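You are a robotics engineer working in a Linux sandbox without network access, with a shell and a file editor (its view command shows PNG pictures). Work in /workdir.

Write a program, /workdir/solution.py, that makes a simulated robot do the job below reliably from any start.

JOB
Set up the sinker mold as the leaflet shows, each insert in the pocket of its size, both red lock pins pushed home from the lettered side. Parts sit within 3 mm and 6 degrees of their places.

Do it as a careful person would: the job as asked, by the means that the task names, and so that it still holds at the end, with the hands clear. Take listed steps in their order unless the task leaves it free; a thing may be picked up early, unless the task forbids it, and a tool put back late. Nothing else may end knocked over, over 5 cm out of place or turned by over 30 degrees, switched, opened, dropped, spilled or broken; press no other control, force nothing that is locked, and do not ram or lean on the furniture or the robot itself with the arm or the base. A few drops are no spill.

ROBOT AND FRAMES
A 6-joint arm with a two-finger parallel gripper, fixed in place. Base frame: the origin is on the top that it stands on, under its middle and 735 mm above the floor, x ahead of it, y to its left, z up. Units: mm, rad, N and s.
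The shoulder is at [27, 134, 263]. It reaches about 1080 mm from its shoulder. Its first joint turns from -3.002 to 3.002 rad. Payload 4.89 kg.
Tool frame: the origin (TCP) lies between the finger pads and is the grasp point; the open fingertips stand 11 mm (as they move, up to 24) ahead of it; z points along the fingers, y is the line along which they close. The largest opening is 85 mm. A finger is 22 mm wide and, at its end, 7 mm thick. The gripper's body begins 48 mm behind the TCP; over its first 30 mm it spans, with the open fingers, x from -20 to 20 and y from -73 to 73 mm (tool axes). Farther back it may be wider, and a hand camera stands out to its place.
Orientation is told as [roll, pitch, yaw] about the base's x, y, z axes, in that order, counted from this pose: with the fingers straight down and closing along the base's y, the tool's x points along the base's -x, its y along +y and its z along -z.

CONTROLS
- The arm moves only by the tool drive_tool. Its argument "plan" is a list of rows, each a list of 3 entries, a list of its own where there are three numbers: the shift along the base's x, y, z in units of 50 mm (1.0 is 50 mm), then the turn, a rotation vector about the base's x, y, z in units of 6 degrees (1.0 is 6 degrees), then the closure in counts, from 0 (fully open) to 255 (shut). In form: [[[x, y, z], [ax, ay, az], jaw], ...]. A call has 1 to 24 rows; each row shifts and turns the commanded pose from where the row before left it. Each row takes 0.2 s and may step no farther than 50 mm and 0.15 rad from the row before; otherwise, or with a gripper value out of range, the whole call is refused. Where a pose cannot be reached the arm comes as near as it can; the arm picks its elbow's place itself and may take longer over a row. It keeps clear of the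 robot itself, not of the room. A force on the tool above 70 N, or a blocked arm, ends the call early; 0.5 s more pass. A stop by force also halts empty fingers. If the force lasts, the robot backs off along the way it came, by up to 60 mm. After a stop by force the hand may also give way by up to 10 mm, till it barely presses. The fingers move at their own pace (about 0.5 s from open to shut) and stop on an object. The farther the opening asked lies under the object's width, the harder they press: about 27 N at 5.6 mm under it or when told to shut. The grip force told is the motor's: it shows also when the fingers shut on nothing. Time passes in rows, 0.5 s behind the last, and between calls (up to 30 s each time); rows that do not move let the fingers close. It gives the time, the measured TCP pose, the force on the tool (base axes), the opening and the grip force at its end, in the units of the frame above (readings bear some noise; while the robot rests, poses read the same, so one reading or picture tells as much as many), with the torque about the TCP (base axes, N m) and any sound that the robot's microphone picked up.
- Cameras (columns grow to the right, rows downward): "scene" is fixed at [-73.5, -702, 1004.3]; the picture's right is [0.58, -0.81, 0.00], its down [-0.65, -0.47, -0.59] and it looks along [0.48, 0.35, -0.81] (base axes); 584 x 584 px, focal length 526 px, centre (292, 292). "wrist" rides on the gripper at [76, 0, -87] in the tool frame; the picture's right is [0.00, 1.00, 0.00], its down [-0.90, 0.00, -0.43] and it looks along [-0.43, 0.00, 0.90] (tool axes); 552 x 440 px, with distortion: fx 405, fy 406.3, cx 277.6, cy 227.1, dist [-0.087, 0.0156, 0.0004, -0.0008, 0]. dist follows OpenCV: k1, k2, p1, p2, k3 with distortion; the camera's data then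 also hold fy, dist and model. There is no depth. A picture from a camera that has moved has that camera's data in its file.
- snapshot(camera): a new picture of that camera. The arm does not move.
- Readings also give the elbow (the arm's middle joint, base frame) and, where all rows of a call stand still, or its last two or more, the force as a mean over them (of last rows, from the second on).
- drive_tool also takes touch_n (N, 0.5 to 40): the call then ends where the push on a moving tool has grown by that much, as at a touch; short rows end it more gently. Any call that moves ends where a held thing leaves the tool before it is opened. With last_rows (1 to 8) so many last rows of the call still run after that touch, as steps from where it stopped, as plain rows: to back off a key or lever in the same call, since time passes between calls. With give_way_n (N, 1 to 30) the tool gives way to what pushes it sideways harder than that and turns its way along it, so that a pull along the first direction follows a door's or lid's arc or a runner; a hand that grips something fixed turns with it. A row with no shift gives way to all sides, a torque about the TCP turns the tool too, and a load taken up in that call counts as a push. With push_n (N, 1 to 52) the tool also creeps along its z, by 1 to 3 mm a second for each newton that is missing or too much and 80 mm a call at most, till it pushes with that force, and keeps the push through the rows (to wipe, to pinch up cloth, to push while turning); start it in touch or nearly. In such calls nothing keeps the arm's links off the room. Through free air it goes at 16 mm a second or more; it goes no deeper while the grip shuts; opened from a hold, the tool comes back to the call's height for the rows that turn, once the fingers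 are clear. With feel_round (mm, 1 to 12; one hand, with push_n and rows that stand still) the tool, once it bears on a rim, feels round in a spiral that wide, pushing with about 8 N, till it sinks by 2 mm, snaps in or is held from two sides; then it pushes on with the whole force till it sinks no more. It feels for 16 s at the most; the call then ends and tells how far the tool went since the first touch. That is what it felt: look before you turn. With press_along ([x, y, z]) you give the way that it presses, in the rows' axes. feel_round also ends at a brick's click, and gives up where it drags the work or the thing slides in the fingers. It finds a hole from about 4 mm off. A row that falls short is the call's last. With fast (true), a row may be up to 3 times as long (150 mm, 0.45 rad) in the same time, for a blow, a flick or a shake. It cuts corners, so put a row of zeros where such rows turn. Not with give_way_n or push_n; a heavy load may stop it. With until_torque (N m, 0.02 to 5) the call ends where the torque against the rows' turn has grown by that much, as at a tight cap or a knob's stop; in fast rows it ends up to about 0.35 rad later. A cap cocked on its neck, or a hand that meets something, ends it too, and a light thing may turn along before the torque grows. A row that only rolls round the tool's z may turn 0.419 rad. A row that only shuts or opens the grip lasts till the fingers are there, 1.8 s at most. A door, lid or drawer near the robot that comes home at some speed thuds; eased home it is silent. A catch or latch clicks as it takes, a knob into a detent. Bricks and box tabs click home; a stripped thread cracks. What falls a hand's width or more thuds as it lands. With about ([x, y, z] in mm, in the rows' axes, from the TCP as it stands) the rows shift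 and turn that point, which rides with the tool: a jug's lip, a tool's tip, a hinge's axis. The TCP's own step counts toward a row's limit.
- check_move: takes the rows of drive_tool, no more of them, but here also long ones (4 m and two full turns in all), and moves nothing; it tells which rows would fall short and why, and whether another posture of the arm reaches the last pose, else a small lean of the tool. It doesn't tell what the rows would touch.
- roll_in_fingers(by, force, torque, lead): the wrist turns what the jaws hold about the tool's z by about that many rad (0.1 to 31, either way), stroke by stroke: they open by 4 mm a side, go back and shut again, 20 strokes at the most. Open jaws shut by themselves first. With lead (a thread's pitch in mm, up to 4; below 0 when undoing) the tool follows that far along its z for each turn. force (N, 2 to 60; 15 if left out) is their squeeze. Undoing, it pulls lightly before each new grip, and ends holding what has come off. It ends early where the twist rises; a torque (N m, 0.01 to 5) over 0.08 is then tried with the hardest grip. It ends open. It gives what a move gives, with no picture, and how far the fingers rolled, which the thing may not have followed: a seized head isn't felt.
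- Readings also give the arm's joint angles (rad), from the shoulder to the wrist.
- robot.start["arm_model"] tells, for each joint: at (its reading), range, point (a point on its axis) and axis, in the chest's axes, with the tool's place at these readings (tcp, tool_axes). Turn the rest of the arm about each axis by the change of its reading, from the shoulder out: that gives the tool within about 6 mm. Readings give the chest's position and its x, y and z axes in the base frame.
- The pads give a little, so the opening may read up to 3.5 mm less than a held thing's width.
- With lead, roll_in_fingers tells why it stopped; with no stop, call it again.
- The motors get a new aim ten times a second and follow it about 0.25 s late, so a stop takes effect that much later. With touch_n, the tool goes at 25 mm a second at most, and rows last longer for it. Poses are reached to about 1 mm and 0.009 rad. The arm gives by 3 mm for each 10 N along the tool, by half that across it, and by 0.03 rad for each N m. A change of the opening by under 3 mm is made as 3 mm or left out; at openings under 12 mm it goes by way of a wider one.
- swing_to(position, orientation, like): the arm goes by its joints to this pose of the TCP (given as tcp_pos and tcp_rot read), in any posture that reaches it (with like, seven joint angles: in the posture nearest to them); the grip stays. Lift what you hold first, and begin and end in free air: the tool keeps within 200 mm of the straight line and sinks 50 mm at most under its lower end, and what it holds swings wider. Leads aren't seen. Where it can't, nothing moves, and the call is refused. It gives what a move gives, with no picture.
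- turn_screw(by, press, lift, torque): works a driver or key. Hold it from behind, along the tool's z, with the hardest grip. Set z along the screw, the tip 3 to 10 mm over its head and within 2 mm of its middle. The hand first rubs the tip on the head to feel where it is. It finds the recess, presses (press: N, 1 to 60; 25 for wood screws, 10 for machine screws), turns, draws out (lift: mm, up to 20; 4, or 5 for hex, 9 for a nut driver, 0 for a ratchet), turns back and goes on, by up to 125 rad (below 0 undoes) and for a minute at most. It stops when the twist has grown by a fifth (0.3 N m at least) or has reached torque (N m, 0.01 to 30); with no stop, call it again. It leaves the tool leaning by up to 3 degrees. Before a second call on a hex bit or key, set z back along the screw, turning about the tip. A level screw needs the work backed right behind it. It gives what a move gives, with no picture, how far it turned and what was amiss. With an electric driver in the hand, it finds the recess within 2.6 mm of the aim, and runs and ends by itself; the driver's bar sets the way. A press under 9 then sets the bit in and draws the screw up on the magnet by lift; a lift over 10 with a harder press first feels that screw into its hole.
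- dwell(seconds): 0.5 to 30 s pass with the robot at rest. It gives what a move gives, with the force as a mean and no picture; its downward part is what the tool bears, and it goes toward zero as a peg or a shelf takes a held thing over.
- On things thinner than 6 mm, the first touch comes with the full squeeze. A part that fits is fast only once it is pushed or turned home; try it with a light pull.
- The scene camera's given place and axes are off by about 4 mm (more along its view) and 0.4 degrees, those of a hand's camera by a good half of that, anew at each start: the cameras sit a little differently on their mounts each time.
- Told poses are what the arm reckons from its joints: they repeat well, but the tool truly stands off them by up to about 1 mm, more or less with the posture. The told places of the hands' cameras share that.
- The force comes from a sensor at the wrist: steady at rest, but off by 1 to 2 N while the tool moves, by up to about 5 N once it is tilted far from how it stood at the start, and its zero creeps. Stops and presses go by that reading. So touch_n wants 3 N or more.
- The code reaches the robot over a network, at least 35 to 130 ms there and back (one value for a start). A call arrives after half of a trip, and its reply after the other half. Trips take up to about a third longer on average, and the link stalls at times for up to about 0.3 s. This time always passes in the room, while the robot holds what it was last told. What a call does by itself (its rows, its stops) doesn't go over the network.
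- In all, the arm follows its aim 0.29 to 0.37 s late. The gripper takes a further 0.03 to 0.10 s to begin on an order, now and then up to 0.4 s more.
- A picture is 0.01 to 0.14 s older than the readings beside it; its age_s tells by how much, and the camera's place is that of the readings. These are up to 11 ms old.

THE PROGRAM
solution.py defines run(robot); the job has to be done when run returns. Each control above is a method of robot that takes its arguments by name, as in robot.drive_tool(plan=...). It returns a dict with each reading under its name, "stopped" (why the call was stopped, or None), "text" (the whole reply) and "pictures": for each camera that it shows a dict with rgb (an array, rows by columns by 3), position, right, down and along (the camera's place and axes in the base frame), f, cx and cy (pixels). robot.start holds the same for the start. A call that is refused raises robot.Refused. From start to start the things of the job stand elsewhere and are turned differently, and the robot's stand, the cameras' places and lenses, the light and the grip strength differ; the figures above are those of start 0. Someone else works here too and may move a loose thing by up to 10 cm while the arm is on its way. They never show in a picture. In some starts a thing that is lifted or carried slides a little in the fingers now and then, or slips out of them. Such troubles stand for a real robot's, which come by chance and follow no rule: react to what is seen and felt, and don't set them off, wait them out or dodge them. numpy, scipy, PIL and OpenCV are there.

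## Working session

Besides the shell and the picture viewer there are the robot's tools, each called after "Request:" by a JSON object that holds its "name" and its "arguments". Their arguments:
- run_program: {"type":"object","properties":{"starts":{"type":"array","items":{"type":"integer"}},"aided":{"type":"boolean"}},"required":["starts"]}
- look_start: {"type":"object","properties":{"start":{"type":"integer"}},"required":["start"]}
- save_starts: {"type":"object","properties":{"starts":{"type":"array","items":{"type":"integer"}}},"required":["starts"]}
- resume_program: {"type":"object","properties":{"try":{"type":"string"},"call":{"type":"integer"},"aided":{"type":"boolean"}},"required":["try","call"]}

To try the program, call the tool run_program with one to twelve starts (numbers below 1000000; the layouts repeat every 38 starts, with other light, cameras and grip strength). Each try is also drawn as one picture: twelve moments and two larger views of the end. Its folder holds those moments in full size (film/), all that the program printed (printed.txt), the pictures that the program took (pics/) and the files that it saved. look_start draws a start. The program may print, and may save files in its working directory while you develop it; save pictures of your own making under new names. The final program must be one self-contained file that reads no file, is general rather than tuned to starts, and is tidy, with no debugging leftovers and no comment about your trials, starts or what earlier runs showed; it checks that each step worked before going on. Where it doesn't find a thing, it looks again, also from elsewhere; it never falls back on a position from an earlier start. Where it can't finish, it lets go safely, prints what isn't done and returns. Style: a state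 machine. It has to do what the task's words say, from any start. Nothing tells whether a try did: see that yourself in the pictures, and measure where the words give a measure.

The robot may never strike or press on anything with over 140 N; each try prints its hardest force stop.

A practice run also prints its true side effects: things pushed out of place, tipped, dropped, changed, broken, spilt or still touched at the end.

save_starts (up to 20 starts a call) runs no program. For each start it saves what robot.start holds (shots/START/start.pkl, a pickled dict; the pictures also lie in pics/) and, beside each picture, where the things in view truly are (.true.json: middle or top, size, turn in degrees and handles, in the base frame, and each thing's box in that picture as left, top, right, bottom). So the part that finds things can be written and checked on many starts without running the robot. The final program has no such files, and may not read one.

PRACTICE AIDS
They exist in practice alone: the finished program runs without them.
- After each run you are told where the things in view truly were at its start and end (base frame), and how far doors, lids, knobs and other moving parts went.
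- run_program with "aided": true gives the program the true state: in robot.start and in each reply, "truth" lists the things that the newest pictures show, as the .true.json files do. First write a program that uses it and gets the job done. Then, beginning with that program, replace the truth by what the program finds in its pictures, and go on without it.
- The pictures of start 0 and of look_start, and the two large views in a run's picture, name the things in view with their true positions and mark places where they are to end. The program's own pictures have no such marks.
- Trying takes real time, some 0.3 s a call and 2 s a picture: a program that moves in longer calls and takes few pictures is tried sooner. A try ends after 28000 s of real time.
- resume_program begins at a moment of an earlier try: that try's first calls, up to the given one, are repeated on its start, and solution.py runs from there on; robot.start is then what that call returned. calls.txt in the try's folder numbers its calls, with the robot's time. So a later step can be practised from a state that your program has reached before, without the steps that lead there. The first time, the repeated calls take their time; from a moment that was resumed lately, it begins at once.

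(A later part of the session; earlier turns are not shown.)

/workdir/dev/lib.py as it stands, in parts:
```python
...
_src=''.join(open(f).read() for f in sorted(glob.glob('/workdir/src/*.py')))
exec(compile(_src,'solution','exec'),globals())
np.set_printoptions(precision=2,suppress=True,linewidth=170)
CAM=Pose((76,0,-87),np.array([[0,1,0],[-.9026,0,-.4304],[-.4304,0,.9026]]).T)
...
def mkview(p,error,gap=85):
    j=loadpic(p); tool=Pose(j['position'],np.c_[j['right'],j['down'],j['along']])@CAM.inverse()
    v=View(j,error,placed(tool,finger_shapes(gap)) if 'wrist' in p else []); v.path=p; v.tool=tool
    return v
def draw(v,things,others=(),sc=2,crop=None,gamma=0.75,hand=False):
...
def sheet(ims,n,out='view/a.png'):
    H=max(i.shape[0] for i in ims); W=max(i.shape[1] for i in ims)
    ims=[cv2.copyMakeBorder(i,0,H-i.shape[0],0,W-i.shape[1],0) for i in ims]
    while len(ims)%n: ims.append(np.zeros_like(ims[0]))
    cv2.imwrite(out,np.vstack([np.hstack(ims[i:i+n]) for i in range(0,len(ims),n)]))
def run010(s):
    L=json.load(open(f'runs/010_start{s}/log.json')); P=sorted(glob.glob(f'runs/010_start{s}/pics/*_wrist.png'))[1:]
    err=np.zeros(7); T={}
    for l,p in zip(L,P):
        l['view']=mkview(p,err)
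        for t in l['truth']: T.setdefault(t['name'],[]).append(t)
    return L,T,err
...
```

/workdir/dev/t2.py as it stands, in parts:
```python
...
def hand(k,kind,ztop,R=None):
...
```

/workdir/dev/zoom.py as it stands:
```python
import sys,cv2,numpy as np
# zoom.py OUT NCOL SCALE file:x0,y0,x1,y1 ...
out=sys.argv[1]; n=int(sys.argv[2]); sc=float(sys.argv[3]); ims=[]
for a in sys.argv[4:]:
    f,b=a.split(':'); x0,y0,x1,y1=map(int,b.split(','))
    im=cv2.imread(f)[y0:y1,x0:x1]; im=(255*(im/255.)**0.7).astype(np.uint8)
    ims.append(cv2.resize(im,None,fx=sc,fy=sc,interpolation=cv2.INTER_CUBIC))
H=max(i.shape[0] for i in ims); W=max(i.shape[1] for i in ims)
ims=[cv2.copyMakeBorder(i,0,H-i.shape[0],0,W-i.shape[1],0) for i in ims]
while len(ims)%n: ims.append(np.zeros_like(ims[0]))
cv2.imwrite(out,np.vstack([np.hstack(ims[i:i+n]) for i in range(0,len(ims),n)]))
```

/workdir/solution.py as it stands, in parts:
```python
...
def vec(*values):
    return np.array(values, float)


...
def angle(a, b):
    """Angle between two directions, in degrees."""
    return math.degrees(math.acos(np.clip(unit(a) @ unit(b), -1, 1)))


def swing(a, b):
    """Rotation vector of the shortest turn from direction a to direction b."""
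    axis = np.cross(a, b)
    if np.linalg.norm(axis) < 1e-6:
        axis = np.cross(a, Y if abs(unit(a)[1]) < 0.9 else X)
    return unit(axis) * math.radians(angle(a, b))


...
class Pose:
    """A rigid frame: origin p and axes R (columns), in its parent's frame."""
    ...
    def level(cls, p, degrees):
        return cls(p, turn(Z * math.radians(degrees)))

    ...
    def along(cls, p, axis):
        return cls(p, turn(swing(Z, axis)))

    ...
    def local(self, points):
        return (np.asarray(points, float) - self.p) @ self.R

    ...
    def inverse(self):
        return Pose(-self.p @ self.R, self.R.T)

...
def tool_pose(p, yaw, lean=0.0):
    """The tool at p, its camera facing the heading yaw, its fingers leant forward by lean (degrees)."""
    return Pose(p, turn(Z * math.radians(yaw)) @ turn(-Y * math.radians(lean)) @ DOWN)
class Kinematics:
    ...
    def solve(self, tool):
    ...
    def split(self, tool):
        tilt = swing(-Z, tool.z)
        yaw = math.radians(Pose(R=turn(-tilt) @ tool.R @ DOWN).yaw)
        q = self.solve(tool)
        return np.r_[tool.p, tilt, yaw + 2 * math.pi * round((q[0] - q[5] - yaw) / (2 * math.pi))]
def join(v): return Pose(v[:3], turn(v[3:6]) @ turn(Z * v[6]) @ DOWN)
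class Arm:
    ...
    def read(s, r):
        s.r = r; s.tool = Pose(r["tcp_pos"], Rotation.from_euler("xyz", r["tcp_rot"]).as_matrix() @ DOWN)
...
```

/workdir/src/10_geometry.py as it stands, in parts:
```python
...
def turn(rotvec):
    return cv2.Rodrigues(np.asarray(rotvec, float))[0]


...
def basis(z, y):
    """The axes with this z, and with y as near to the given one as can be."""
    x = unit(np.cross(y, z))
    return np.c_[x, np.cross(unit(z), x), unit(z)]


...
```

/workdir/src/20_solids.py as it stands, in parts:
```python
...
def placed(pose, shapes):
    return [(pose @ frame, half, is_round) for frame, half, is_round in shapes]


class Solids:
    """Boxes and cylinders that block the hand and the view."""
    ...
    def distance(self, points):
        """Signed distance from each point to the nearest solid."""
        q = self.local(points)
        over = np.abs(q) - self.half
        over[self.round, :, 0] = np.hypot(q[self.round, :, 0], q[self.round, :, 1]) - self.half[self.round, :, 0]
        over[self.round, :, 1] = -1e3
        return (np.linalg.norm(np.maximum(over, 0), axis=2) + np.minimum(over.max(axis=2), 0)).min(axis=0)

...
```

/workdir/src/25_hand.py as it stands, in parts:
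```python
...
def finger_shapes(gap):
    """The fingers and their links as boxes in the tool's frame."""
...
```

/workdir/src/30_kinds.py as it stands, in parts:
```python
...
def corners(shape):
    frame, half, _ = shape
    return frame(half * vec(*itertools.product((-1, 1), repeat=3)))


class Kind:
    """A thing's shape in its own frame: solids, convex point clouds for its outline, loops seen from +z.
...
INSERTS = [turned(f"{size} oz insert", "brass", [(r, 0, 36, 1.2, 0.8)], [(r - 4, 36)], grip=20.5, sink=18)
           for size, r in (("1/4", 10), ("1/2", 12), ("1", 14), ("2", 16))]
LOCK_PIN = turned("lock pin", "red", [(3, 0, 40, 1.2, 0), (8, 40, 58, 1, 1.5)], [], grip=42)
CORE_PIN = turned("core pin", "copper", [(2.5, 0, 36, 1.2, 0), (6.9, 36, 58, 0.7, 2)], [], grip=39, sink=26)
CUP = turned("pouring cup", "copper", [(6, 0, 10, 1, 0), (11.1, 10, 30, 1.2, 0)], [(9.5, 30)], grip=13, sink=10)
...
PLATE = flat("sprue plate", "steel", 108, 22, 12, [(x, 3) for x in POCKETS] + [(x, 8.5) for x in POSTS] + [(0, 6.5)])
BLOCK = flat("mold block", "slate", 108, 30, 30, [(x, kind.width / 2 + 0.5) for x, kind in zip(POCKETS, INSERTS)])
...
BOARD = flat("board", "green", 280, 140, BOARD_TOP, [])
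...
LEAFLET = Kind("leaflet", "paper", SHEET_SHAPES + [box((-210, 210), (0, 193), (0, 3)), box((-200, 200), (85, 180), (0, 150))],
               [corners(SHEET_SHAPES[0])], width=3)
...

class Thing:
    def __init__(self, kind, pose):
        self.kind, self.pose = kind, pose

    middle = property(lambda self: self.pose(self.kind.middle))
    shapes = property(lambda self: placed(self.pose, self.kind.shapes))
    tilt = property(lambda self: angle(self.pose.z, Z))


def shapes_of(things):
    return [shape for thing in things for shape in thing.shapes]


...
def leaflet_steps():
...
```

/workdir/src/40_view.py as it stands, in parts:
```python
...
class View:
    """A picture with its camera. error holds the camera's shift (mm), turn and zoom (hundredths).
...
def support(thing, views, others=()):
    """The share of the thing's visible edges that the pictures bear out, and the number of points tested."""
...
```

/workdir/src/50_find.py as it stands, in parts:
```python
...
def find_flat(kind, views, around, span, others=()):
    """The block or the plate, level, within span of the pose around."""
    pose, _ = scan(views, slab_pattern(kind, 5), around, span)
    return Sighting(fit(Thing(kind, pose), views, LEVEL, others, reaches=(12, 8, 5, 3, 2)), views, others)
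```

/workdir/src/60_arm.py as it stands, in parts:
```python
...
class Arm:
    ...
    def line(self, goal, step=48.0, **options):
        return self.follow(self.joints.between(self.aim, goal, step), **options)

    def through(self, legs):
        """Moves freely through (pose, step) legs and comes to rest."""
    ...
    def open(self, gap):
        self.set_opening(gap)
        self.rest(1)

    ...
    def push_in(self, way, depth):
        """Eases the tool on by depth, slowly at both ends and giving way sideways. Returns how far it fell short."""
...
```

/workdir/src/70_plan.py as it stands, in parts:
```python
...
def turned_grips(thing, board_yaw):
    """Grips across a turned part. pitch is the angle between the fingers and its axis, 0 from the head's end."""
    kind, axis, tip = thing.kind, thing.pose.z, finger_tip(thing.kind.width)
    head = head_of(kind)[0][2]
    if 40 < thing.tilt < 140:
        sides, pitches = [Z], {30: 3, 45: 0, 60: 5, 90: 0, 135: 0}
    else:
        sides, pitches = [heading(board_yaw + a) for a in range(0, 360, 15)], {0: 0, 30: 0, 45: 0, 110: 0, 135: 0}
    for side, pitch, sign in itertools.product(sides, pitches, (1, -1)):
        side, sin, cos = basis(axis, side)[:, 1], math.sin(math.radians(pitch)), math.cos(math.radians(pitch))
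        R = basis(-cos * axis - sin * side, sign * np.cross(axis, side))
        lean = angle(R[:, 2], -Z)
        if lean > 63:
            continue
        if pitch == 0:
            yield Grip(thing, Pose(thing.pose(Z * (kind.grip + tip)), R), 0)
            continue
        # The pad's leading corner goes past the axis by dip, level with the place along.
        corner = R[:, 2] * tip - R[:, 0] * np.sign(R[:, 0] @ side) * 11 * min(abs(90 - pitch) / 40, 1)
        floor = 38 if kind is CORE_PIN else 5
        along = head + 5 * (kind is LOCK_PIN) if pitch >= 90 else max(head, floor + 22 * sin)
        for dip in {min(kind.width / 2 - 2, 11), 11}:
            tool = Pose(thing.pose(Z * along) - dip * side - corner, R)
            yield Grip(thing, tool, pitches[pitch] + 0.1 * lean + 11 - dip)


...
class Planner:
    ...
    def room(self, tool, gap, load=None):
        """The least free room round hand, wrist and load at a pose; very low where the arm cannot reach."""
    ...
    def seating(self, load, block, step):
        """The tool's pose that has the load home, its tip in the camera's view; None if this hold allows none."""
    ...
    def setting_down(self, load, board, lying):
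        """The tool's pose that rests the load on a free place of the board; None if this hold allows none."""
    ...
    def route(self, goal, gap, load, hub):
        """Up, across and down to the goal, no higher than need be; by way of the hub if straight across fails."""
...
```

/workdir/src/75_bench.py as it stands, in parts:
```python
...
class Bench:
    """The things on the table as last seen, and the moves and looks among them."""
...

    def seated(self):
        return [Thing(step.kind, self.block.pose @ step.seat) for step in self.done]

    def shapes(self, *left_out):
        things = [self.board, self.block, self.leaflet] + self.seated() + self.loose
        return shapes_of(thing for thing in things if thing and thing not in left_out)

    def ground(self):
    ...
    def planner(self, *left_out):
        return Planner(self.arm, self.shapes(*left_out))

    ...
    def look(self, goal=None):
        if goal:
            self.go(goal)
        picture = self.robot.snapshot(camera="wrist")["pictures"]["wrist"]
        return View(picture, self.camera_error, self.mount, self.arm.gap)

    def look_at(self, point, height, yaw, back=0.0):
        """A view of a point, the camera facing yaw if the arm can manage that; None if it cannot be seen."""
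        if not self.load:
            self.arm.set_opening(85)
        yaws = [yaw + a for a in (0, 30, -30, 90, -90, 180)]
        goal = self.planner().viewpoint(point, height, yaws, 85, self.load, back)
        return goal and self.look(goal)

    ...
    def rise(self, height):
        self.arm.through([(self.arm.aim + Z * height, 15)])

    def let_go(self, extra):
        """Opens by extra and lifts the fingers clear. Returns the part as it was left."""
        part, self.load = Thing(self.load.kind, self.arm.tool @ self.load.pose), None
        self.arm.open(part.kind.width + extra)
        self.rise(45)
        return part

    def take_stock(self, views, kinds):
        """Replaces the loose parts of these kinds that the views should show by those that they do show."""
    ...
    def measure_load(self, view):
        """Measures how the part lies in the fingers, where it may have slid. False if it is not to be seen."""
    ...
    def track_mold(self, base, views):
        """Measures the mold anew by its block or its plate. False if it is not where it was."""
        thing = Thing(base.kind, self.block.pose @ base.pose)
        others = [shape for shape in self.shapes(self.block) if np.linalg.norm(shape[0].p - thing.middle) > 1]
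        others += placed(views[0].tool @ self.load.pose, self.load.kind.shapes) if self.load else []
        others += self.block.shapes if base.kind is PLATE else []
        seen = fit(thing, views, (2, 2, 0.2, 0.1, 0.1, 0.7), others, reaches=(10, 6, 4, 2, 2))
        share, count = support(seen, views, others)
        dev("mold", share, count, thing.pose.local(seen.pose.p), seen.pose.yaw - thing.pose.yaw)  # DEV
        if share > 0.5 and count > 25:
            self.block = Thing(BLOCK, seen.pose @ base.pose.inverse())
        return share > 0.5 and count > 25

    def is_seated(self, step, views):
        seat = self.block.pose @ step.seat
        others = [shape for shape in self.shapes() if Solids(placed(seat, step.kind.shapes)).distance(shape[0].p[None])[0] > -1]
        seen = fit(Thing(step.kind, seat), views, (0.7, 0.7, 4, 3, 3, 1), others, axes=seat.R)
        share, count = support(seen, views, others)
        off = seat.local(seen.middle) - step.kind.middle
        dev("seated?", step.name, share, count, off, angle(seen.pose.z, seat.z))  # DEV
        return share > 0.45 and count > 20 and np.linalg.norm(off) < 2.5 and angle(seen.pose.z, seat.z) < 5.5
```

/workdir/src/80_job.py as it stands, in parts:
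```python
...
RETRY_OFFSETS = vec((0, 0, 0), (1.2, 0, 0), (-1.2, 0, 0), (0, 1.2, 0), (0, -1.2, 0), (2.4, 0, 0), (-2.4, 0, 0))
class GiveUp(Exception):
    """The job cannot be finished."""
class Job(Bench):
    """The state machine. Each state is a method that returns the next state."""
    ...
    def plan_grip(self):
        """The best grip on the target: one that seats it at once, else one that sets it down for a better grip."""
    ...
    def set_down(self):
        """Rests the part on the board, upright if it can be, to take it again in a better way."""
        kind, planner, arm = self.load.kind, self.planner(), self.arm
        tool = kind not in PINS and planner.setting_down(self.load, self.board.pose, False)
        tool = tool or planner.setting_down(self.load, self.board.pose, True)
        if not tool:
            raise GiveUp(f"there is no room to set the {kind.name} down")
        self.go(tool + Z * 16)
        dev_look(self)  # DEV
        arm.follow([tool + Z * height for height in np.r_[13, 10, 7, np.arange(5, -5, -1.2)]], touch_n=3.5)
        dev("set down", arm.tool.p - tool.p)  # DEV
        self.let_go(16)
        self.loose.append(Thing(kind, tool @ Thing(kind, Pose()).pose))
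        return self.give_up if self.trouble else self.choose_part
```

```bash
cd /workdir; python - <<'E'
def sub(f,a,b):
    s=open(f).read(); assert a in s,(f,a); open(f,'w').write(s.replace(a,b))
sub('src/30_kinds.py','''class Thing:
    def __init__''','''class Thing:
    score = 1.0

    def __init__''')
f='src/75_bench.py'
sub(f,'''    def seated(self):
        return [Thing(step.kind, self.block.pose @ step.seat) for step in self.done]

    def shapes(self, *left_out):
        things = [self.board, self.block, self.leaflet] + self.seated() + self.loose
        return shapes_of(thing for thing in things if thing and thing not in left_out)
''','''    def seated(self, *left_out):
        return [Thing(step.kind, self.block.pose @ step.seat) for step in self.done if step not in left_out]

    def shapes(self, *left_out):
        """The solids of all things but those left out, which may be named as things, kinds or steps."""
        things = [self.board, self.block, self.leaflet] + self.seated(*left_out) + self.loose
        return shapes_of(thing for thing in things if thing and thing not in left_out and thing.kind not in left_out)

    def shapes_round(self, base, view):
        """The solids that may hide the mold's block or plate, with the part in the hand."""
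        return self.shapes(base.kind) + (placed(view.tool @ self.load.pose, self.load.kind.shapes) if self.load else [])
''')
sub(f,'''        thing = Thing(base.kind, self.block.pose @ base.pose)
        others = [shape for shape in self.shapes(self.block) if np.linalg.norm(shape[0].p - thing.middle) > 1]
        others += placed(views[0].tool @ self.load.pose, self.load.kind.shapes) if self.load else []
        others += self.block.shapes if base.kind is PLATE else []
''','''        thing, others = Thing(base.kind, self.block.pose @ base.pose), self.shapes_round(base, views[0])
''')
sub(f,'''        seat = self.block.pose @ step.seat
        others = [shape for shape in self.shapes() if Solids(placed(seat, step.kind.shapes)).distance(shape[0].p[None])[0] > -1]
''','''        seat, others = self.block.pose @ step.seat, self.shapes(step)
''')
f='src/80_job.py'
s=open(f).read()
s=s[:s.index('        self.let_go(16)')]+'''        self.loose.append(self.let_go(16))
        return self.give_up if self.trouble else self.choose_part

    # ---- seating it

    def align(self):
        """Holds the part just off its seat, and measures it and the mold in one picture."""
        home = self.planner().seating(self.load, self.block.pose, self.step)
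        if not home or self.visits["miss"] >= len(RETRY_OFFSETS):
            self.visits["miss"] = 0
            return self.set_down
        view = self.look(home + self.block.pose.R @ self.step.stand_off)
        if not self.measure_load(view):
            return self.set_down
        return self.enter if self.track_mold(self.step.base, [view]) else self.find_mold

    def find_mold(self):
        """Looks from higher up for a mold that is not where it was."""
        base, attempt = self.step.base, self.visits["find_mold"]
        around = self.block.pose @ base.pose
        view = self.look_at(around.p, 230, around.yaw + 50 + 40 * attempt, back=30)
        seen = view and find_flat(base.kind, [view], around, (130, 130, 40), self.shapes_round(base, view))
        dev_seen("mold", [seen])  # DEV
        if not seen or seen.score < 0.45:
            return self.find_mold
        self.block = Thing(BLOCK, seen.pose @ base.pose.inverse())
        return self.align

    def enter(self):
        """Eases the part in; where it meets the rim, draws it back to aim anew."""
        step, arm, block = self.step, self.arm, self.block.pose
        home, seat = self.planner().seating(self.load, block, step), block @ step.seat
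        if not home:
            return self.set_down
        mouth = home + seat(RETRY_OFFSETS[self.visits["miss"]] + Z * step.depth) - seat.p
        arm.through([(mouth + seat.z * 13, 20), (mouth + seat.z * 3.5, 5)])
        short = arm.push_in(-seat.z, step.depth + 3.5)
        dev("entered", step.name, short, seat.local(arm.tool(self.load.pose.p)))  # DEV
        if short < 3:
            self.let_go(8)
            return self.check_seat
        self.visits["miss"] += 1
        arm.through([(arm.aim + seat.z * (step.depth + 13 - short), 6)])
        return self.align

    def check_seat(self):
        """Looks, if need be from a second side, whether the part sits where it should."""
        step, view = self.step, self.look()
        self.last_seen = self.block.pose(step.seat.p)
        if not self.is_seated(step, [view]):
            view = self.look_at(self.last_seen, 130, self.block.pose.yaw + 90, back=50)
            if not (view and self.track_mold(step.base, [view]) and self.is_seated(step, [view])):
                return self.search_part
        self.done.append(self.todo.pop(0))
        return self.next_step

    def check_mold(self):
        """A last look at all the parts that show; one that has left its place is taken up again."""
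        block = self.block.pose
        views = [self.look_at(block((x, 0, 50)), 130, block.yaw + 90, back=40) for x in (50, -50)]
        views = [view for view in views if view]
        self.track_mold(self.done[-1].base, views)
        self.todo = [step for step in self.done if step.kind not in INSERTS and not self.is_seated(step, views)]
        self.done = [step for step in self.done if step not in self.todo]
        return self.next_step if self.todo else self.measure_leaflet

    # ---- troubles and the end

    def after_drop(self):
        dev("DROPPED")  # DEV
        self.last_seen, self.load, self.stations = self.arm.tool(self.load.pose.p), None, None
        self.rise(30)
        if self.trouble:
            return self.give_up
        return self.check_seat if self.visits["enter"] else self.search_part

    def back_off(self):
        """Rises a little after a move that failed, and takes the work up again."""
        if self.visits["back_off"] > 5:
            raise GiveUp("the arm's way is blocked")
        self.arm.line(self.arm.aim + Z * 30, 10)
        if self.trouble:
            return self.give_up
        if self.load:
            return self.align
        if not self.todo or not self.loose and not self.done:
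            return self.measure_leaflet if self.leaflet else self.find_board
        return self.choose_part

    def give_up(self):
        self.visits = collections.Counter(back_off=self.visits["back_off"] // 2)
        if self.load:
            return self.set_down
        return self.measure_leaflet if self.leaflet_home else None

    def park(self):
        self.arm.open(85)
        return None


def run(robot):
    Job(robot).run()
'''
open(f,'w').write(s)
E
cat > dev/devhead.py <<'E'


# ---- DEV logging
import traceback, time
np.set_printoptions(precision=2, suppress=True, linewidth=200)
_D = dict(clock=0, truth=[], n=0, tool=None)
_NAME = {"1/4 oz insert": "quarter", "1/2 oz insert": "half", "1 oz insert": "one ounce", "2 oz insert": "two ounce", "leaflet": "leaflet", "board": "board"}
def dev(*a):
    def f(x):
        if isinstance(x, (float, np.floating)): return f"{x:.2f}"
        if isinstance(x, tuple): return "(" + " ".join(f(y) for y in x) + ")"
        return str(x)
    print(f"{_D['clock']:.0f}#{_D['n']}", *map(f, a))
def dev_trace(): print(traceback.format_exc()[-500:])
def _truth(thing):
    ts = [t for t in _D["truth"] if _NAME.get(thing.kind.name, thing.kind.name) in t["name"]]
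    if not ts: return ""
    t = min(ts, key=lambda t: np.linalg.norm(thing.middle - t["centre"]))
    return f"T{(thing.middle - t['centre']).round(1)} t{t['tilt']}"
def dev_seen(tag, things, *more):
    for t in things:
        if t: dev(" ", tag, t.kind.name, t.middle.round(1), f"tilt {t.tilt:.0f} yaw {t.pose.yaw:.1f}", float(t.score), _truth(t), *more)
def dev_load(best, share, held, view):
    if best: dev("  load", share, view.tool.R.T @ (best.pose.p - held.p), np.degrees(view.tool.R.T @ swing(held.z, best.pose.z)), _truth(best))
def dev_look(job): job.look()
class _Spy:
    def __init__(s, robot): s.r = robot; s.start = robot.start; s.Refused = robot.Refused
    def drive_tool(s, **k):
        _D["n"] += 1; r = s.r.drive_tool(**k); _D["clock"] = r["clock"]
        if r["stopped"] and "as much as was asked" not in r["stopped"]: dev("STOP", r["stopped"][:200])
        if "heard" in r["text"] or "sound" in r["text"]: dev("SOUND", [l for l in r["text"].split("\n") if "heard" in l or "sound" in l])
        return r
    def snapshot(s, **k):
        _D["n"] += 1; r = s.r.snapshot(**k); _D["truth"] = r.get("truth", [])
        return r
_run = run
def run(robot):
    _run(_Spy(robot)); dev("end; cpu", time.process_time())
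E
cat > dev/build.py <<'E'
import glob,sys,re
s=''.join(open(f).read() for f in sorted(glob.glob('/workdir/src/*.py')))
if sys.argv[1:]==['final']: s=''.join(l for l in s.splitlines(True) if not l.rstrip().endswith('# DEV'))
else: s+=open('/workdir/dev/devhead.py').read()
compile(s,'solution.py','exec'); open('/workdir/solution.py','w').write(s); print(len(s.splitlines()),'lines')
E
python - <<'E'
s=open('/workdir/dev/lib.py').read()
s=s.replace("exec(compile(_src,","_src+=open('/workdir/dev/devhead.py').read()\nexec(compile(_src,")
s=s.replace("""v=View(j,error,placed(tool,finger_shapes(gap)) if 'wrist' in p else []); v.path=p; v.tool=tool""","""v=View(j,error,CAM.inverse() if 'wrist' in p else None,gap); v.path=p""")
open('/workdir/dev/lib.py','w').write(s)
E
python dev/build.py
cat > dev/t13.py <<'E'
import sys,pickle; sys.path.insert(0,'dev')
from t9 import *
st=pickle.load(open('shots/1/start.pkl','rb'))
class R: start=st
b=Bench(R); print(b.mount.inverse().p, b.mount.inverse().R); print(b.arm.joints.solve(b.arm.tool)[0], st['joint angles'], b.arm.joints.low,b.arm.joints.high)
b.board=Thing(BOARD,Pose((495,-312,0))); b.block=Thing(BLOCK,Pose((495,-347,12))); b.leaflet=Thing(LEAFLET,Pose((489,-122,0)))
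B=b.block.pose; b.arm.aim=tool_pose((495,-347,200),0)
parts=[Thing(k,Pose((300+40*i,-400,12))) for i,k in enumerate(INSERTS)]+[Thing(PLATE,B@Pose((-10,120,10)))]+[Thing(LOCK_PIN,B@Pose((x,141,15),basis(-Y,X))) for x in(-200,200)]+[Thing(CORE_PIN,B@Pose((x,y,4))) for x in (180,235) for y in (-40,21)]+[Thing(CUP,Pose((300,-330,12)))]
b.loose=list(parts); b.__class__=Job; b.todo=leaflet_steps()
for p in parts:
    b.target=p; t0=time.time(); g=b.plan_grip(); b.loose.remove(p); load=Thing(p.kind,g.hold); pl=b.planner(); h=pl.seating(load,B,b.step)
    b.arm.aim=g.tool; r=pl.route(h+b.step.stand_off,p.kind.width,load,b.arm.aim); b.arm.aim=h
    print(p.kind.name,g.tool.p,g.tool.z,g.tool.x,g.opening,g.hold.p,'| seat',h.p,h.x,round(pl.room(h,p.kind.width+8),1),'route z',r[0].p[2],round(time.time()-t0,2)); b.done.append(b.todo.pop(0))
for k in INSERTS+[CUP,CORE_PIN,LOCK_PIN]:
  for name,pose in (('lie',Pose.along((400,-470,k.width/2),-Y)),('gap',Pose.along((450,-160,k.width/2),X)),('upside',Pose.along((330,-380,12+k.length),-Z))):
    b.todo=[s for s in leaflet_steps() if s.kind is k]; b.done=leaflet_steps()[:5] if k not in INSERTS else []; p=b.target=Thing(k,pose); b.loose=[p]; t0=time.time(); b.arm.aim=tool_pose((495,-347,200),0)
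    try: g=b.plan_grip()
    except GiveUp as e: print(k.name,name,e); continue
    load=Thing(k,g.hold); pl=b.planner(p); w=[pl.seating(load,B,b.step),pl.setting_down(load,b.board.pose,False),pl.setting_down(load,b.board.pose,True)]
    print(k.name,name,g.tool.z,g.tool.x,g.opening,g.hold.p,round(angle(g.hold.z,-Z)),[x and x.p.round().tolist() for x in w],round(time.time()-t0,2))
for s in (5,6,12,17,19,22,23,26,28,29,33):
    L,T,err=run010(s); V=[l['view'] for l in L[:4]]; C=[l['view'] for l in L if l['tag']=='block']; t=T['mold block'][-1]; P=Pose.level([t['centre'][0],t['centre'][1],12],t['yaw']); t0=time.time()
    k=find_flat(BLOCK,V,P+vec(15,-10,0),(130,130,40)); k2=fit(k,C,(5, 5, 0.3, 0.1, 0.1, 3), calibrate=True, reaches=(14, 10, 8, 5, 3, 2, 2, 2))
    bd=fit(Thing(BOARD,P@Pose.level((15,25,-12),1.5)),V,(20, 20, 0.1, 0.1, 0.1, 3), k2.shapes, reaches=(24, 16, 8, 4, 2))
    b.board,b.block,b.loose,b.done=bd,k2,[],[]; b.leaflet=None; b.take_stock(V,[PLATE])
    print(s,round(k.score,2),P.local(k.pose.p),P.local(k2.pose.p),round(support(k2,C)[0],2),'board',P.local(bd.pose.p),round(bd.pose.yaw-P.yaw,1),'plate',[(P.local(x.pose.p)) for x in b.loose],round(time.time()-t0,1))
E
python dev/t13.py 2>&1 | grep -v stock
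```

```text
1439 lines
[ 75.81   0.76 -85.7 ] [[-0.   -0.9  -0.43]
 [ 1.    0.   -0.  ]
 [ 0.   -0.43  0.9 ]]
[-1.06  0.11  1.85  1.95  1.57 -1.06] [-1.059, 0.105, 0.0, 1.847, 1.95, 1.571, -1.058] [-2.92 -1.61  0.3  -1.1   0.45 -3.  ] [2.92 1.9  2.81 4.71 2.69 3.  ]
1/4 oz insert [ 300.   -400.     56.52] [ 0. -0. -1.] [-0.87  0.5  -0.  ] 36 [ 0.    0.   44.52] | seat [ 435.   -347.     68.52] [-1.  0.  0.] 3.0 route z 112.5166618585024 0.19
1/2 oz insert [ 340.   -400.     56.32] [-0.  0. -1.] [-0.97  0.26  0.  ] 40 [ 0.    0.   44.32] | seat [ 475.   -347.     68.32] [-1.  0.  0.] 3.1 route z 112.31991137887402 0.17
1 oz insert [ 380.   -400.     56.05] [-0. -0. -1.] [-0.87 -0.5   0.  ] 44 [ 0.    0.   44.05] | seat [ 515.   -347.     68.05] [-1.  0.  0.] 3.3 route z 112.0512813745154 0.13
2 oz insert [ 420.   -400.     55.71] [-0. -0. -1.] [ 0.  1. -0.] 48 [ 0.    0.   43.71] | seat [ 555.   -347.     67.71] [ 1. -0.  0.] 3.4 route z 99.70973391801829 0.13
sprue plate [ 485.   -227.     38.73] [-0. -0. -1.] [1. 0. 0.] 60 [ 0.    0.   16.73] | seat [ 495.   -347.     76.73] [ 1. -0.  0.] 13.7 route z 118.73236972560647 0.03
lock pin [ 295.   -260.     40.14] [-0.  0. -1.] [0. 1. 0.] 32 [54.    0.   13.14] | seat [ 401.   -383.     89.14] [0. 1. 0.] 3.0 route z 113.14228053224508 0.04
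lock pin [ 695.   -260.     40.14] [-0.  0. -1.] [0. 1. 0.] 32 [54.    0.   13.14] | seat [ 589.   -383.     89.14] [0. 1. 0.] 3.0 route z 113.14228053224508 0.04
core pin [ 675.   -387.     79.18] [-0. -0. -1.] [ 0.  1. -0.] 29.8 [ 0.    0.   63.18] | seat [ 435.   -347.     99.18] [-1.  0.  0.] 3.2 route z 161.18123281507718 0.21
core pin [ 675.   -326.     79.18] [ 0.  0. -1.] [-0.97 -0.26 -0.  ] 29.8 [ 0.    0.   63.18] | seat [ 475.   -347.     99.18] [-1.  0.  0.] 3.2 route z 173.18123281507718 0.22
core pin [ 730.   -387.     79.18] [-0. -0. -1.] [-0.97 -0.26  0.  ] 29.8 [ 0.    0.   63.18] | seat [ 515.   -347.     99.18] [-1.  0.  0.] 3.2 route z 161.18123281507718 0.22
core pin [ 730.   -326.     79.18] [-0. -0. -1.] [-0.97 -0.26  0.  ] 29.8 [ 0.    0.   63.18] | seat [ 555.   -347.     99.18] [ 1. -0.  0.] 3.2 route z 161.18123281507718 0.22
pouring cup [ 300.   -330.     48.92] [ 0. -0. -1.] [ 0.87 -0.5   0.  ] 38.2 [ 0.    0.   36.92] | seat [ 495.   -347.     98.92] [ 1. -0.  0.] 3.5 route z 146.91729292880188 0.22
1/4 oz insert lie [-0.    0.71 -0.71] [0.   0.71 0.71] 36 [ 9.19  0.   32.9 ] 45 [None, [369.0, -439.0, 42.0], [377.0, -430.0, 39.0]] 0.8
1/4 oz insert gap the 1/4 oz insert lies where the fingers cannot take it
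1/4 oz insert upside [-0.5   0.5  -0.71] [-0.5   0.5   0.71] 36 [18.07  0.    5.63] 135 [None, None, [369.0, -431.0, 39.0]] 5.69
1/2 oz insert lie [-0.    0.71 -0.71] [0.   0.71 0.71] 40 [11.31  0.   30.58] 45 [None, [369.0, -436.0, 42.0], [377.0, -430.0, 38.0]] 0.84
1/2 oz insert gap the 1/2 oz insert lies where the fingers cannot take it
1/2 oz insert upside [-0.5   0.5  -0.71] [-0.5   0.5   0.71] 40 [15.95  0.    3.31] 135 [None, None, [369.0, -431.0, 38.0]] 1.69
1 oz insert lie [-0.    0.71 -0.71] [0.   0.71 0.71] 44 [11.31  0.   30.31] 45 [None, [369.0, -435.0, 41.0], [377.0, -430.0, 39.0]] 0.76
1 oz insert gap the 1 oz insert lies where the fingers cannot take it
1 oz insert upside [-0.5   0.5  -0.71] [-0.5   0.5   0.71] 44 [15.95  0.    3.05] 135 [None, None, [369.0, -431.0, 39.0]] 1.13
2 oz insert lie [-0.    0.71 -0.71] [0.   0.71 0.71] 48 [11.31  0.   29.97] 45 [None, [369.0, -435.0, 41.0], [377.0, -430.0, 41.0]] 0.74
2 oz insert gap the 2 oz insert lies where the fingers cannot take it
2 oz insert upside [-0.35  0.61 -0.71] [-0.35  0.61  0.71] 48 [15.95 -0.    2.7 ] 135 [None, None, [369.0, -431.0, 41.0]] 1.12
pouring cup lie [-0.    0.71 -0.71] [0.   0.71 0.71] 38.2 [ 9.97  0.   32.02] 45 [None, [369.0, -438.0, 42.0], [376.0, -429.0, 39.0]] 0.82
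pouring cup gap the pouring cup lies where the fingers cannot take it
pouring cup upside the pouring cup lies where the fingers cannot take it
core pin lie [-0.    0.71 -0.71] [0.   0.71 0.71] 29.8 [30.33  0.   58.59] 45 [[415.0, -347.0, 99.0], [355.0, -408.0, 75.0], [342.0, -433.0, 39.0]] 0.47
core pin gap the core pin lies where the fingers cannot take it
core pin upside the core pin lies where the fingers cannot take it
lock pin lie [-0.  0. -1.] [0. 1. 0.] 32 [54.    0.   18.14] 90 [[401.0, -383.0, 94.0], None, [331.0, -390.0, 38.0]] 0.06
lock pin gap the lock pin lies where the fingers cannot take it
lock pin upside the lock pin lies where the fingers cannot take it
5 0.77 [-1.6  -0.91  0.55] [-0.95 -1.    0.56] 0.92 board [ -1.19  33.63 -12.28] -0.0 plate [array([-10.84, 119.12,  10.13])] 1.2
6 0.79 [-1.15 -0.41 -0.13] [-0.76  0.12 -0.17] 0.89 board [ -0.8   35.9  -12.12] 0.2 plate [array([-11.19, 120.57,  10.09])] 1.0
12 0.69 [-1.37  0.47 -0.75] [-1.05 -0.64 -0.78] 0.94 board [ -1.61  34.75 -12.23] -0.2 plate [array([-11.33, 119.22,   9.76])] 1.0
17 0.53 [-3.71 -1.01 -0.41] [-0.19 -0.64 -0.46] 0.87 board [ -0.72  35.66 -12.12] 0.1 plate [array([-10.74, 119.72,  10.2 ])] 0.9
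19 0.8 [ 1.26  2.19 -0.41] [ 0.34 -0.17 -0.41] 0.92 board [ -0.65  34.32 -12.25] 0.1 plate [array([-10.18, 119.33,   9.84])] 1.0
22 0.73 [-1.78  0.26 -0.28] [ 0.64  1.28 -0.3 ] 0.87 board [  1.82  36.76 -12.2 ] 0.2 plate [array([ -8.85, 122.04,  10.36])] 1.0
23 0.79 [-0.87  0.34 -0.33] [ 0.18 -0.18 -0.34] 0.87 board [ -0.88  34.84 -12.18] 0.3 plate [array([-10.88, 120.08,   9.92])] 1.0
26 0.7 [-2.4  -2.31 -0.69] [-0.78 -0.15 -0.72] 0.9 board [ -1.92  36.57 -12.12] -0.2 plate [array([-11.59, 120.11,   9.93])] 1.0
28 0.79 [-2.25 -1.08 -0.69] [-0.44  0.76 -0.71] 0.93 board [ -1.41  35.23 -12.17] 0.2 plate [array([-11.56, 120.82,   9.85])] 1.0
29 0.48 [-4.23  0.67 -0.48] [ 0.06  0.29 -0.53] 0.91 board [ -0.73  34.86 -12.2 ] 0.1 plate [array([-10.47, 120.05,   9.99])] 0.9
33 0.7 [-2.21 -0.27 -0.55] [ 0.4   0.18 -0.56] 0.92 board [ -0.22  34.84 -12.13] -0.1 plate [array([ -9.43, 120.02,   9.88])] 1.0
```

```bash
cd /workdir; python - <<'E'
def sub(f,a,b):
    s=open(f).read(); assert a in s,(f,a); open(f,'w').write(s.replace(a,b))
sub('src/70_plan.py','''        floor = 38 if kind is CORE_PIN else 5
        along = head + 5 * (kind is LOCK_PIN) if pitch >= 90 else max(head, floor + 22 * sin)
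''','''        if pitch < 90:
            along = max(head, (38 if kind in PINS else 5) + 22 * sin)
        else:
            along = head + 5 * (kind is LOCK_PIN) if pitch == 90 else kind.length - 2 - 22 * sin
''')
E
python dev/build.py; python dev/t13.py 2>&1 | grep upside
```

```text
1441 lines
1/4 oz insert upside [-0.5   0.5  -0.71] [-0.5   0.5   0.71] 36 [18.38  0.    5.32] 135 [None, None, [369.0, -431.0, 39.0]] 5.65
1/2 oz insert upside [-0.5   0.5  -0.71] [-0.5   0.5   0.71] 40 [16.26  0.    3.  ] 135 [None, None, [369.0, -431.0, 38.0]] 1.81
1 oz insert upside [-0.5   0.5  -0.71] [-0.5   0.5   0.71] 44 [16.26  0.    2.73] 135 [None, None, [369.0, -430.0, 39.0]] 1.28
2 oz insert upside [-0.18  0.68 -0.71] [-0.18  0.68  0.71] 48 [16.26 -0.    2.39] 135 [None, None, [369.0, -430.0, 41.0]] 1.16
pouring cup upside [-0.35  0.61 -0.71] [-0.35  0.61  0.71] 38.2 [12.02  0.    7.34] 135 [None, None, [445.0, -439.0, 37.0]] 1.56
core pin upside [-0.35  0.61 -0.71] [-0.35  0.61  0.71] 29.8 [36.13  0.   -7.88] 135 [None, None, [445.0, -438.0, 39.0]] 4.61
lock pin upside the lock pin lies where the fingers cannot take it
```

Request:
{"name": "run_program", "arguments": {"starts": [1], "aided": true}}

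```text
start 1: the program ran to its end; ended at 35 s after 49 calls; force stops 0; side effects: none; picture: runs/011_start1/film.png
truly, at the start (base frame, mm): quarter ounce insert middle [314.0, -327.0, 30.0], turned -87.0 degrees; half ounce insert middle [353.0, -469.0, 18.0], turned -47.0 degrees; one ounce insert middle [496.0, -433.0, 30.0], turned 142.0 degrees; two ounce insert middle [186.0, -436.0, 18.0], turned 66.0 degrees; sprue plate middle [485.0, -227.0, 28.0], turned 0.0 degrees; lock pin middle [295.0, -235.0, 27.0], turned 0.0 degrees; lock pin middle [695.0, -235.0, 27.0], turned 0.0 degrees; core pin middle [675.0, -386.0, 45.0], turned 0.0 degrees; core pin middle [729.0, -387.0, 45.0], turned 0.0 degrees; core pin middle [675.0, -326.0, 45.0], turned 0.0 degrees; core pin middle [730.0, -326.0, 45.0], turned 0.0 degrees; pouring cup middle [491.0, -173.0, 27.0], turned 57.0 degrees; mold block middle [495.0, -347.0, 50.0], turned 0.0 degrees; mold parts board middle [495.0, -312.0, 21.0], turned 0.0 degrees; mold leaflet middle [489.0, -25.0, 133.0], turned 0.0 degrees
truly, at the end (base frame, mm): quarter ounce insert middle [314.0, -327.0, 30.0], turned -87.0 degrees; half ounce insert middle [353.0, -469.0, 18.0], turned -47.0 degrees; one ounce insert middle [496.0, -433.0, 30.0], turned 142.0 degrees; two ounce insert middle [186.0, -436.0, 18.0], turned 66.0 degrees; sprue plate middle [485.0, -227.0, 28.0], turned 0.0 degrees; lock pin middle [295.0, -235.0, 27.0], turned 0.0 degrees; lock pin middle [695.0, -235.0, 27.0], turned 0.0 degrees; core pin middle [675.0, -386.0, 45.0], turned 0.0 degrees; core pin middle [729.0, -387.0, 45.0], turned 0.0 degrees; core pin middle [675.0, -326.0, 45.0], turned 0.0 degrees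; core pin middle [730.0, -326.0, 45.0], turned 0.0 degrees; pouring cup middle [491.0, -173.0, 27.0], turned 57.0 degrees; mold leaflet middle [489.0, -25.0, 133.0], turned 0.0 degrees
8  132.7] tilt 0 yaw -1.7 1.00 T[ -5.2 -93.8  -0.3] t0 (0.38 227)
13#15 -- measure_leaflet
14#17   leaflet leaflet [ 485.7 -121.4  132.7] tilt 0 yaw -0.7 1.00 T[ -3.3 -96.4  -0.3] t0 (0.46 213)
14#17 -- measure_leaflet
15#19   leaflet leaflet [ 483.2 -118.7  132.7] tilt 0 yaw -1.9 1.00 T[ -5.8 -93.7  -0.3] t0 (0.31 236)
15#19 -- measure_leaflet
16#21   leaflet leaflet [ 483.8 -118.5  132.7] tilt 0 yaw -1.7 1.00 T[ -5.2 -93.5  -0.3] t0 (0.38 226)
16#21 -- measure_leaflet
18#23   leaflet leaflet [ 485.6 -121.6  132.7] tilt 0 yaw -0.8 1.00 T[ -3.4 -96.6  -0.3] t0 (0.45 214)
18#23 -- measure_leaflet
19#25   leaflet leaflet [ 483.3 -118.8  132.7] tilt 0 yaw -1.9 1.00 T[ -5.7 -93.8  -0.3] t0 (0.31 237)
19#25 -- measure_leaflet
20#27   leaflet leaflet [ 484.  -119.3  132.7] tilt 0 yaw -1.7 1.00 T[ -5.  -94.3  -0.3] t0 (0.37 226)
20#27 -- measure_leaflet
21#29   leaflet leaflet [ 485.8 -121.2  132.7] tilt 0 yaw -0.7 1.00 T[ -3.2 -96.2  -0.3] t0 (0.46 214)
21#29 -- measure_leaflet
23#31   leaflet leaflet [ 484.  -118.6  132.7] tilt 0 yaw -1.8 1.00 T[ -5.  -93.6  -0.3] t0 (0.34 237)
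23#31 -- measure_leaflet
24#33   leaflet leaflet [ 483.9 -118.7  132.7] tilt 0 yaw -1.7 1.00 T[ -5.1 -93.7  -0.3] t0 (0.34 226)
24#33 -- measure_leaflet
26#35   leaflet leaflet [ 485.5 -121.1  132.7] tilt 0 yaw -0.7 1.00 T[ -3.5 -96.1  -0.3] t0 (0.47 214)
26#35 -- measure_leaflet
27#37   leaflet leaflet [ 483.6 -118.8  132.7] tilt 0 yaw -1.8 1.00 T[ -5.4 -93.8  -0.3] t0 (0.32 237)
27#37 -- measure_leaflet
28#39   leaflet leaflet [ 483.7 -118.6  132.7] tilt 0 yaw -1.7 1.00 T[ -5.3 -93.6  -0.3] t0 (0.33 226)
28#39 -- measure_leaflet
30#41   leaflet leaflet [ 484.6 -119.6  132.7] tilt 0 yaw -1.4 1.00 T[ -4.4 -94.6  -0.3] t0 (0.33 214)
30#41 -- measure_leaflet
31#43   leaflet leaflet [ 483.5 -118.8  132.7] tilt 0 yaw -1.8 1.00 T[ -5.5 -93.8  -0.3] t0 (0.31 237)
31#43 -- measure_leaflet
32#45   leaflet leaflet [ 483.7 -118.9  132.7] tilt 0 yaw -1.8 1.00 T[ -5.3 -93.9  -0.3] t0 (0.33 226)
32#45 -- measure_leaflet
33#47   leaflet leaflet [ 485.8 -121.3  132.7] tilt 0 yaw -0.8 1.00 T[ -3.2 -96.3  -0.3] t0 (0.46 214)
33#47 -- measure_leaflet
34#49   leaflet leaflet [ 483.9 -119.   132.7] tilt 0 yaw -1.7 1.00 T[ -5.1 -94.   -0.3] t0 (0.37 237)
34#49 -- measure_leaflet
34#49 -- give_up
Not done (no headway in measure_leaflet): 1/4 oz insert, 1/2 oz insert, 1 oz insert, 2 oz insert, sprue plate, lock pin 1, lock pin 2, core pin 1, core pin 2, core pin 3, core pin 4, pouring cup.
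34#49 end; cpu 3.46
```

```bash
cd /workdir; ls runs/011_start1/pics | head -8; cat > dev/t14.py <<'E'
import sys; sys.path.insert(0,'dev')
from lib import *
P=sorted(glob.glob('runs/011_start1/pics/*_wrist.png'))[1:3]; ims=[]
for p in P:
    v=mkview(p,np.zeros(7)); t=Thing(LEAFLET,Pose((489,-121.5,0))); ims.append(draw(v,[t],sc=1.4))
sheet(ims,2)
E
python dev/t14.py
```

```text
000_scene.json
000_scene.png
000_wrist.json
000_wrist.png
001_scene.json
001_scene.png
003_wrist.json
003_wrist.png
```

View /workdir/view/a.png

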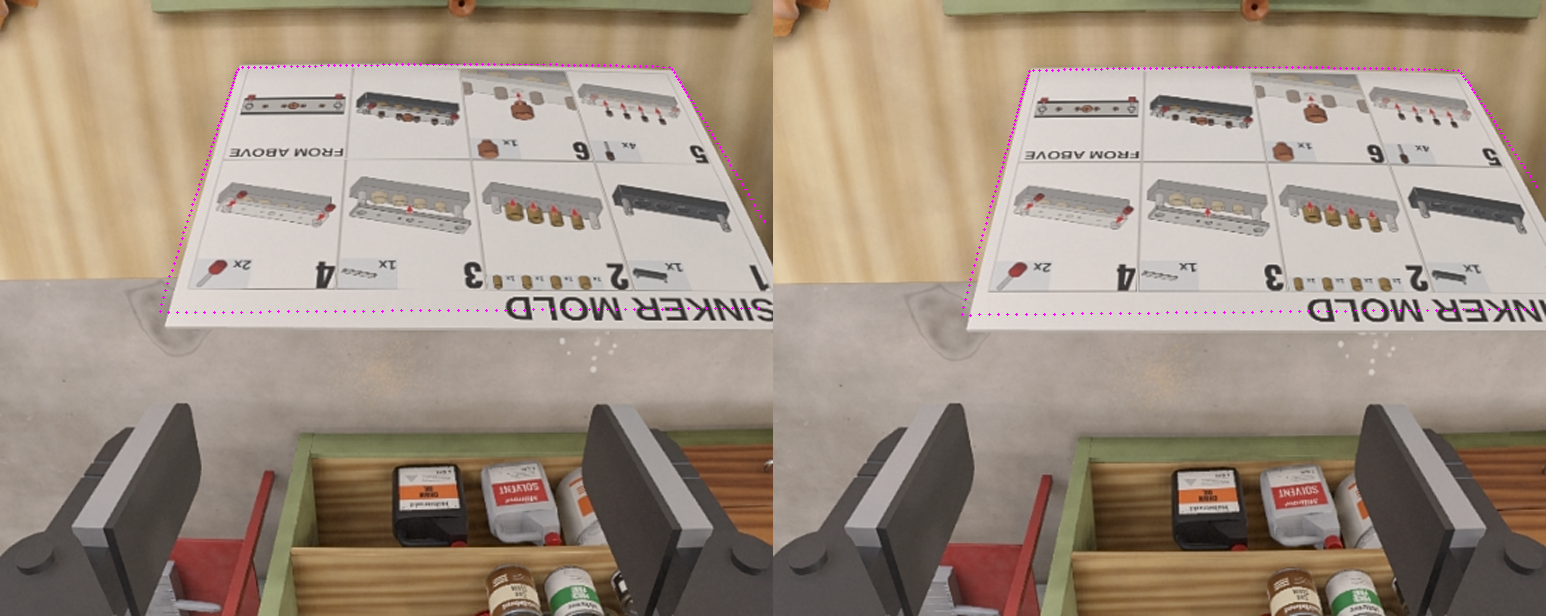

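```bash
cd /workdir; python - <<'E'
import json
for s in (1,5,23):
  for c in ('scene','wrist'):
    for t in json.load(open(f'shots/{s}/pics/000_{c}.true.json'))['things']:
        if 'leaf' in t['name']: print(t)
E
cat > dev/t14.py <<'E'
import sys; sys.path.insert(0,'dev')
from lib import *
err=np.array((-0.97,1.57,-1.48,0.23,0.43,-0.53,-0.08))
P=sorted(glob.glob('runs/011_start1/pics/*_wrist.png'))[1:4]; V=[mkview(p,err) for p in P]; S=mkview('runs/011_start1/pics/001_scene.png',np.zeros(7))
res=[]
for lean in np.arange(26,34,1.):
  for H in (290,297,304):
    for W in (205,208,210):
        sh=placed(Pose(R=turn(X*math.radians(-lean))),[box((-W,W),(0,3),(0,H))]); k=Kind('l','paper',sh,[corners(sh[0])])
        t=fit(Thing(k,Pose((489,-121.5,0))),V,(8,8,2,.1,.1,3),reaches=(10,6,4,2)); res.append((round(support(t,V)[0],2),lean,H,W,t.pose.p,round(t.pose.yaw,1)))
for r in sorted(res,key=lambda r:-r[0])[:10]: print(r)
E
python dev/t14.py; grep -l . runs/00*/printed.txt | head; python dev/zoom.py view/a.png 3 3 shots/19/pics/000_scene.png:100,100,400,400 shots/33/pics/000_scene.png:100,100,400,400 shots/5/pics/000_scene.png:50,100,350,400
```

```text
{'name': 'mold leaflet', 'centre': [489.0, -25.0, 133.0], 'size': [420.0, 193.0, 265.0], 'yaw': 0.0, 'tilt': 0, 'foot_top_z': [0.0, 265.0], 'box': [377, 105, 584, 373]}
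{'name': 'mold leaflet', 'centre': [489.0, -25.0, 133.0], 'size': [420.0, 193.0, 265.0], 'yaw': 0.0, 'tilt': 0, 'foot_top_z': [0.0, 265.0], 'box': [484, 32, 565, 408]}
{'name': 'mold leaflet', 'centre': [504.0, -20.0, 133.0], 'size': [420.0, 193.0, 265.0], 'yaw': 1.0, 'tilt': 0, 'foot_top_z': [0.0, 265.0], 'box': [3, 98, 275, 350]}
{'name': 'mold leaflet', 'centre': [504.0, -20.0, 133.0], 'size': [420.0, 193.0, 265.0], 'yaw': 1.0, 'tilt': 0, 'foot_top_z': [0.0, 265.0], 'box': [308, -11, 565, 407]}
{'name': 'mold leaflet', 'centre': [495.0, 73.0, 133.0], 'size': [420.0, 193.0, 265.0], 'yaw': 0.0, 'tilt': 0, 'foot_top_z': [0.0, 265.0], 'box': [0, 100, 236, 353]}
{'name': 'mold leaflet', 'centre': [495.0, 73.0, 133.0], 'size': [420.0, 193.0, 265.0], 'yaw': 0.0, 'tilt': 0, 'foot_top_z': [0.0, 265.0], 'box': [350, -10, 562, 465]}
(np.float64(0.97), np.float64(30.0), 290, 205, array([ 488.08, -122.29,   20.4 ]), -0.4)
(np.float64(0.97), np.float64(30.0), 297, 208, array([ 487.  , -122.38,    9.65]), -0.3)
(np.float64(0.97), np.float64(30.0), 297, 210, array([ 486.44, -122.07,    6.86]), -0.4)
(np.float64(0.93), np.float64(31.0), 297, 210, array([ 486.49, -122.52,    6.13]), -0.3)
(np.float64(0.92), np.float64(29.0), 297, 208, array([ 486.95, -121.95,   10.42]), -0.4)
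(np.float64(0.89), np.float64(31.0), 290, 208, array([ 487.19, -122.26,   15.41]), -0.4)
(np.float64(0.88), np.float64(29.0), 304, 210, array([ 486.29, -122.15,    0.99]), -0.4)
(np.float64(0.87), np.float64(29.0), 297, 205, array([ 487.88, -122.33,   14.2 ]), -0.4)
(np.float64(0.87), np.float64(31.0), 290, 205, array([ 488.03, -122.7 ,   19.05]), -0.3)
(np.float64(0.86), np.float64(30.0), 304, 210, array([ 486.47, -122.69,    0.08]), -0.3)
runs/004_start1/printed.txt
runs/005_start1/printed.txt
runs/006_start1/printed.txt
runs/007_start1/printed.txt
runs/008_start1/printed.txt
runs/009_start2/printed.txt
```

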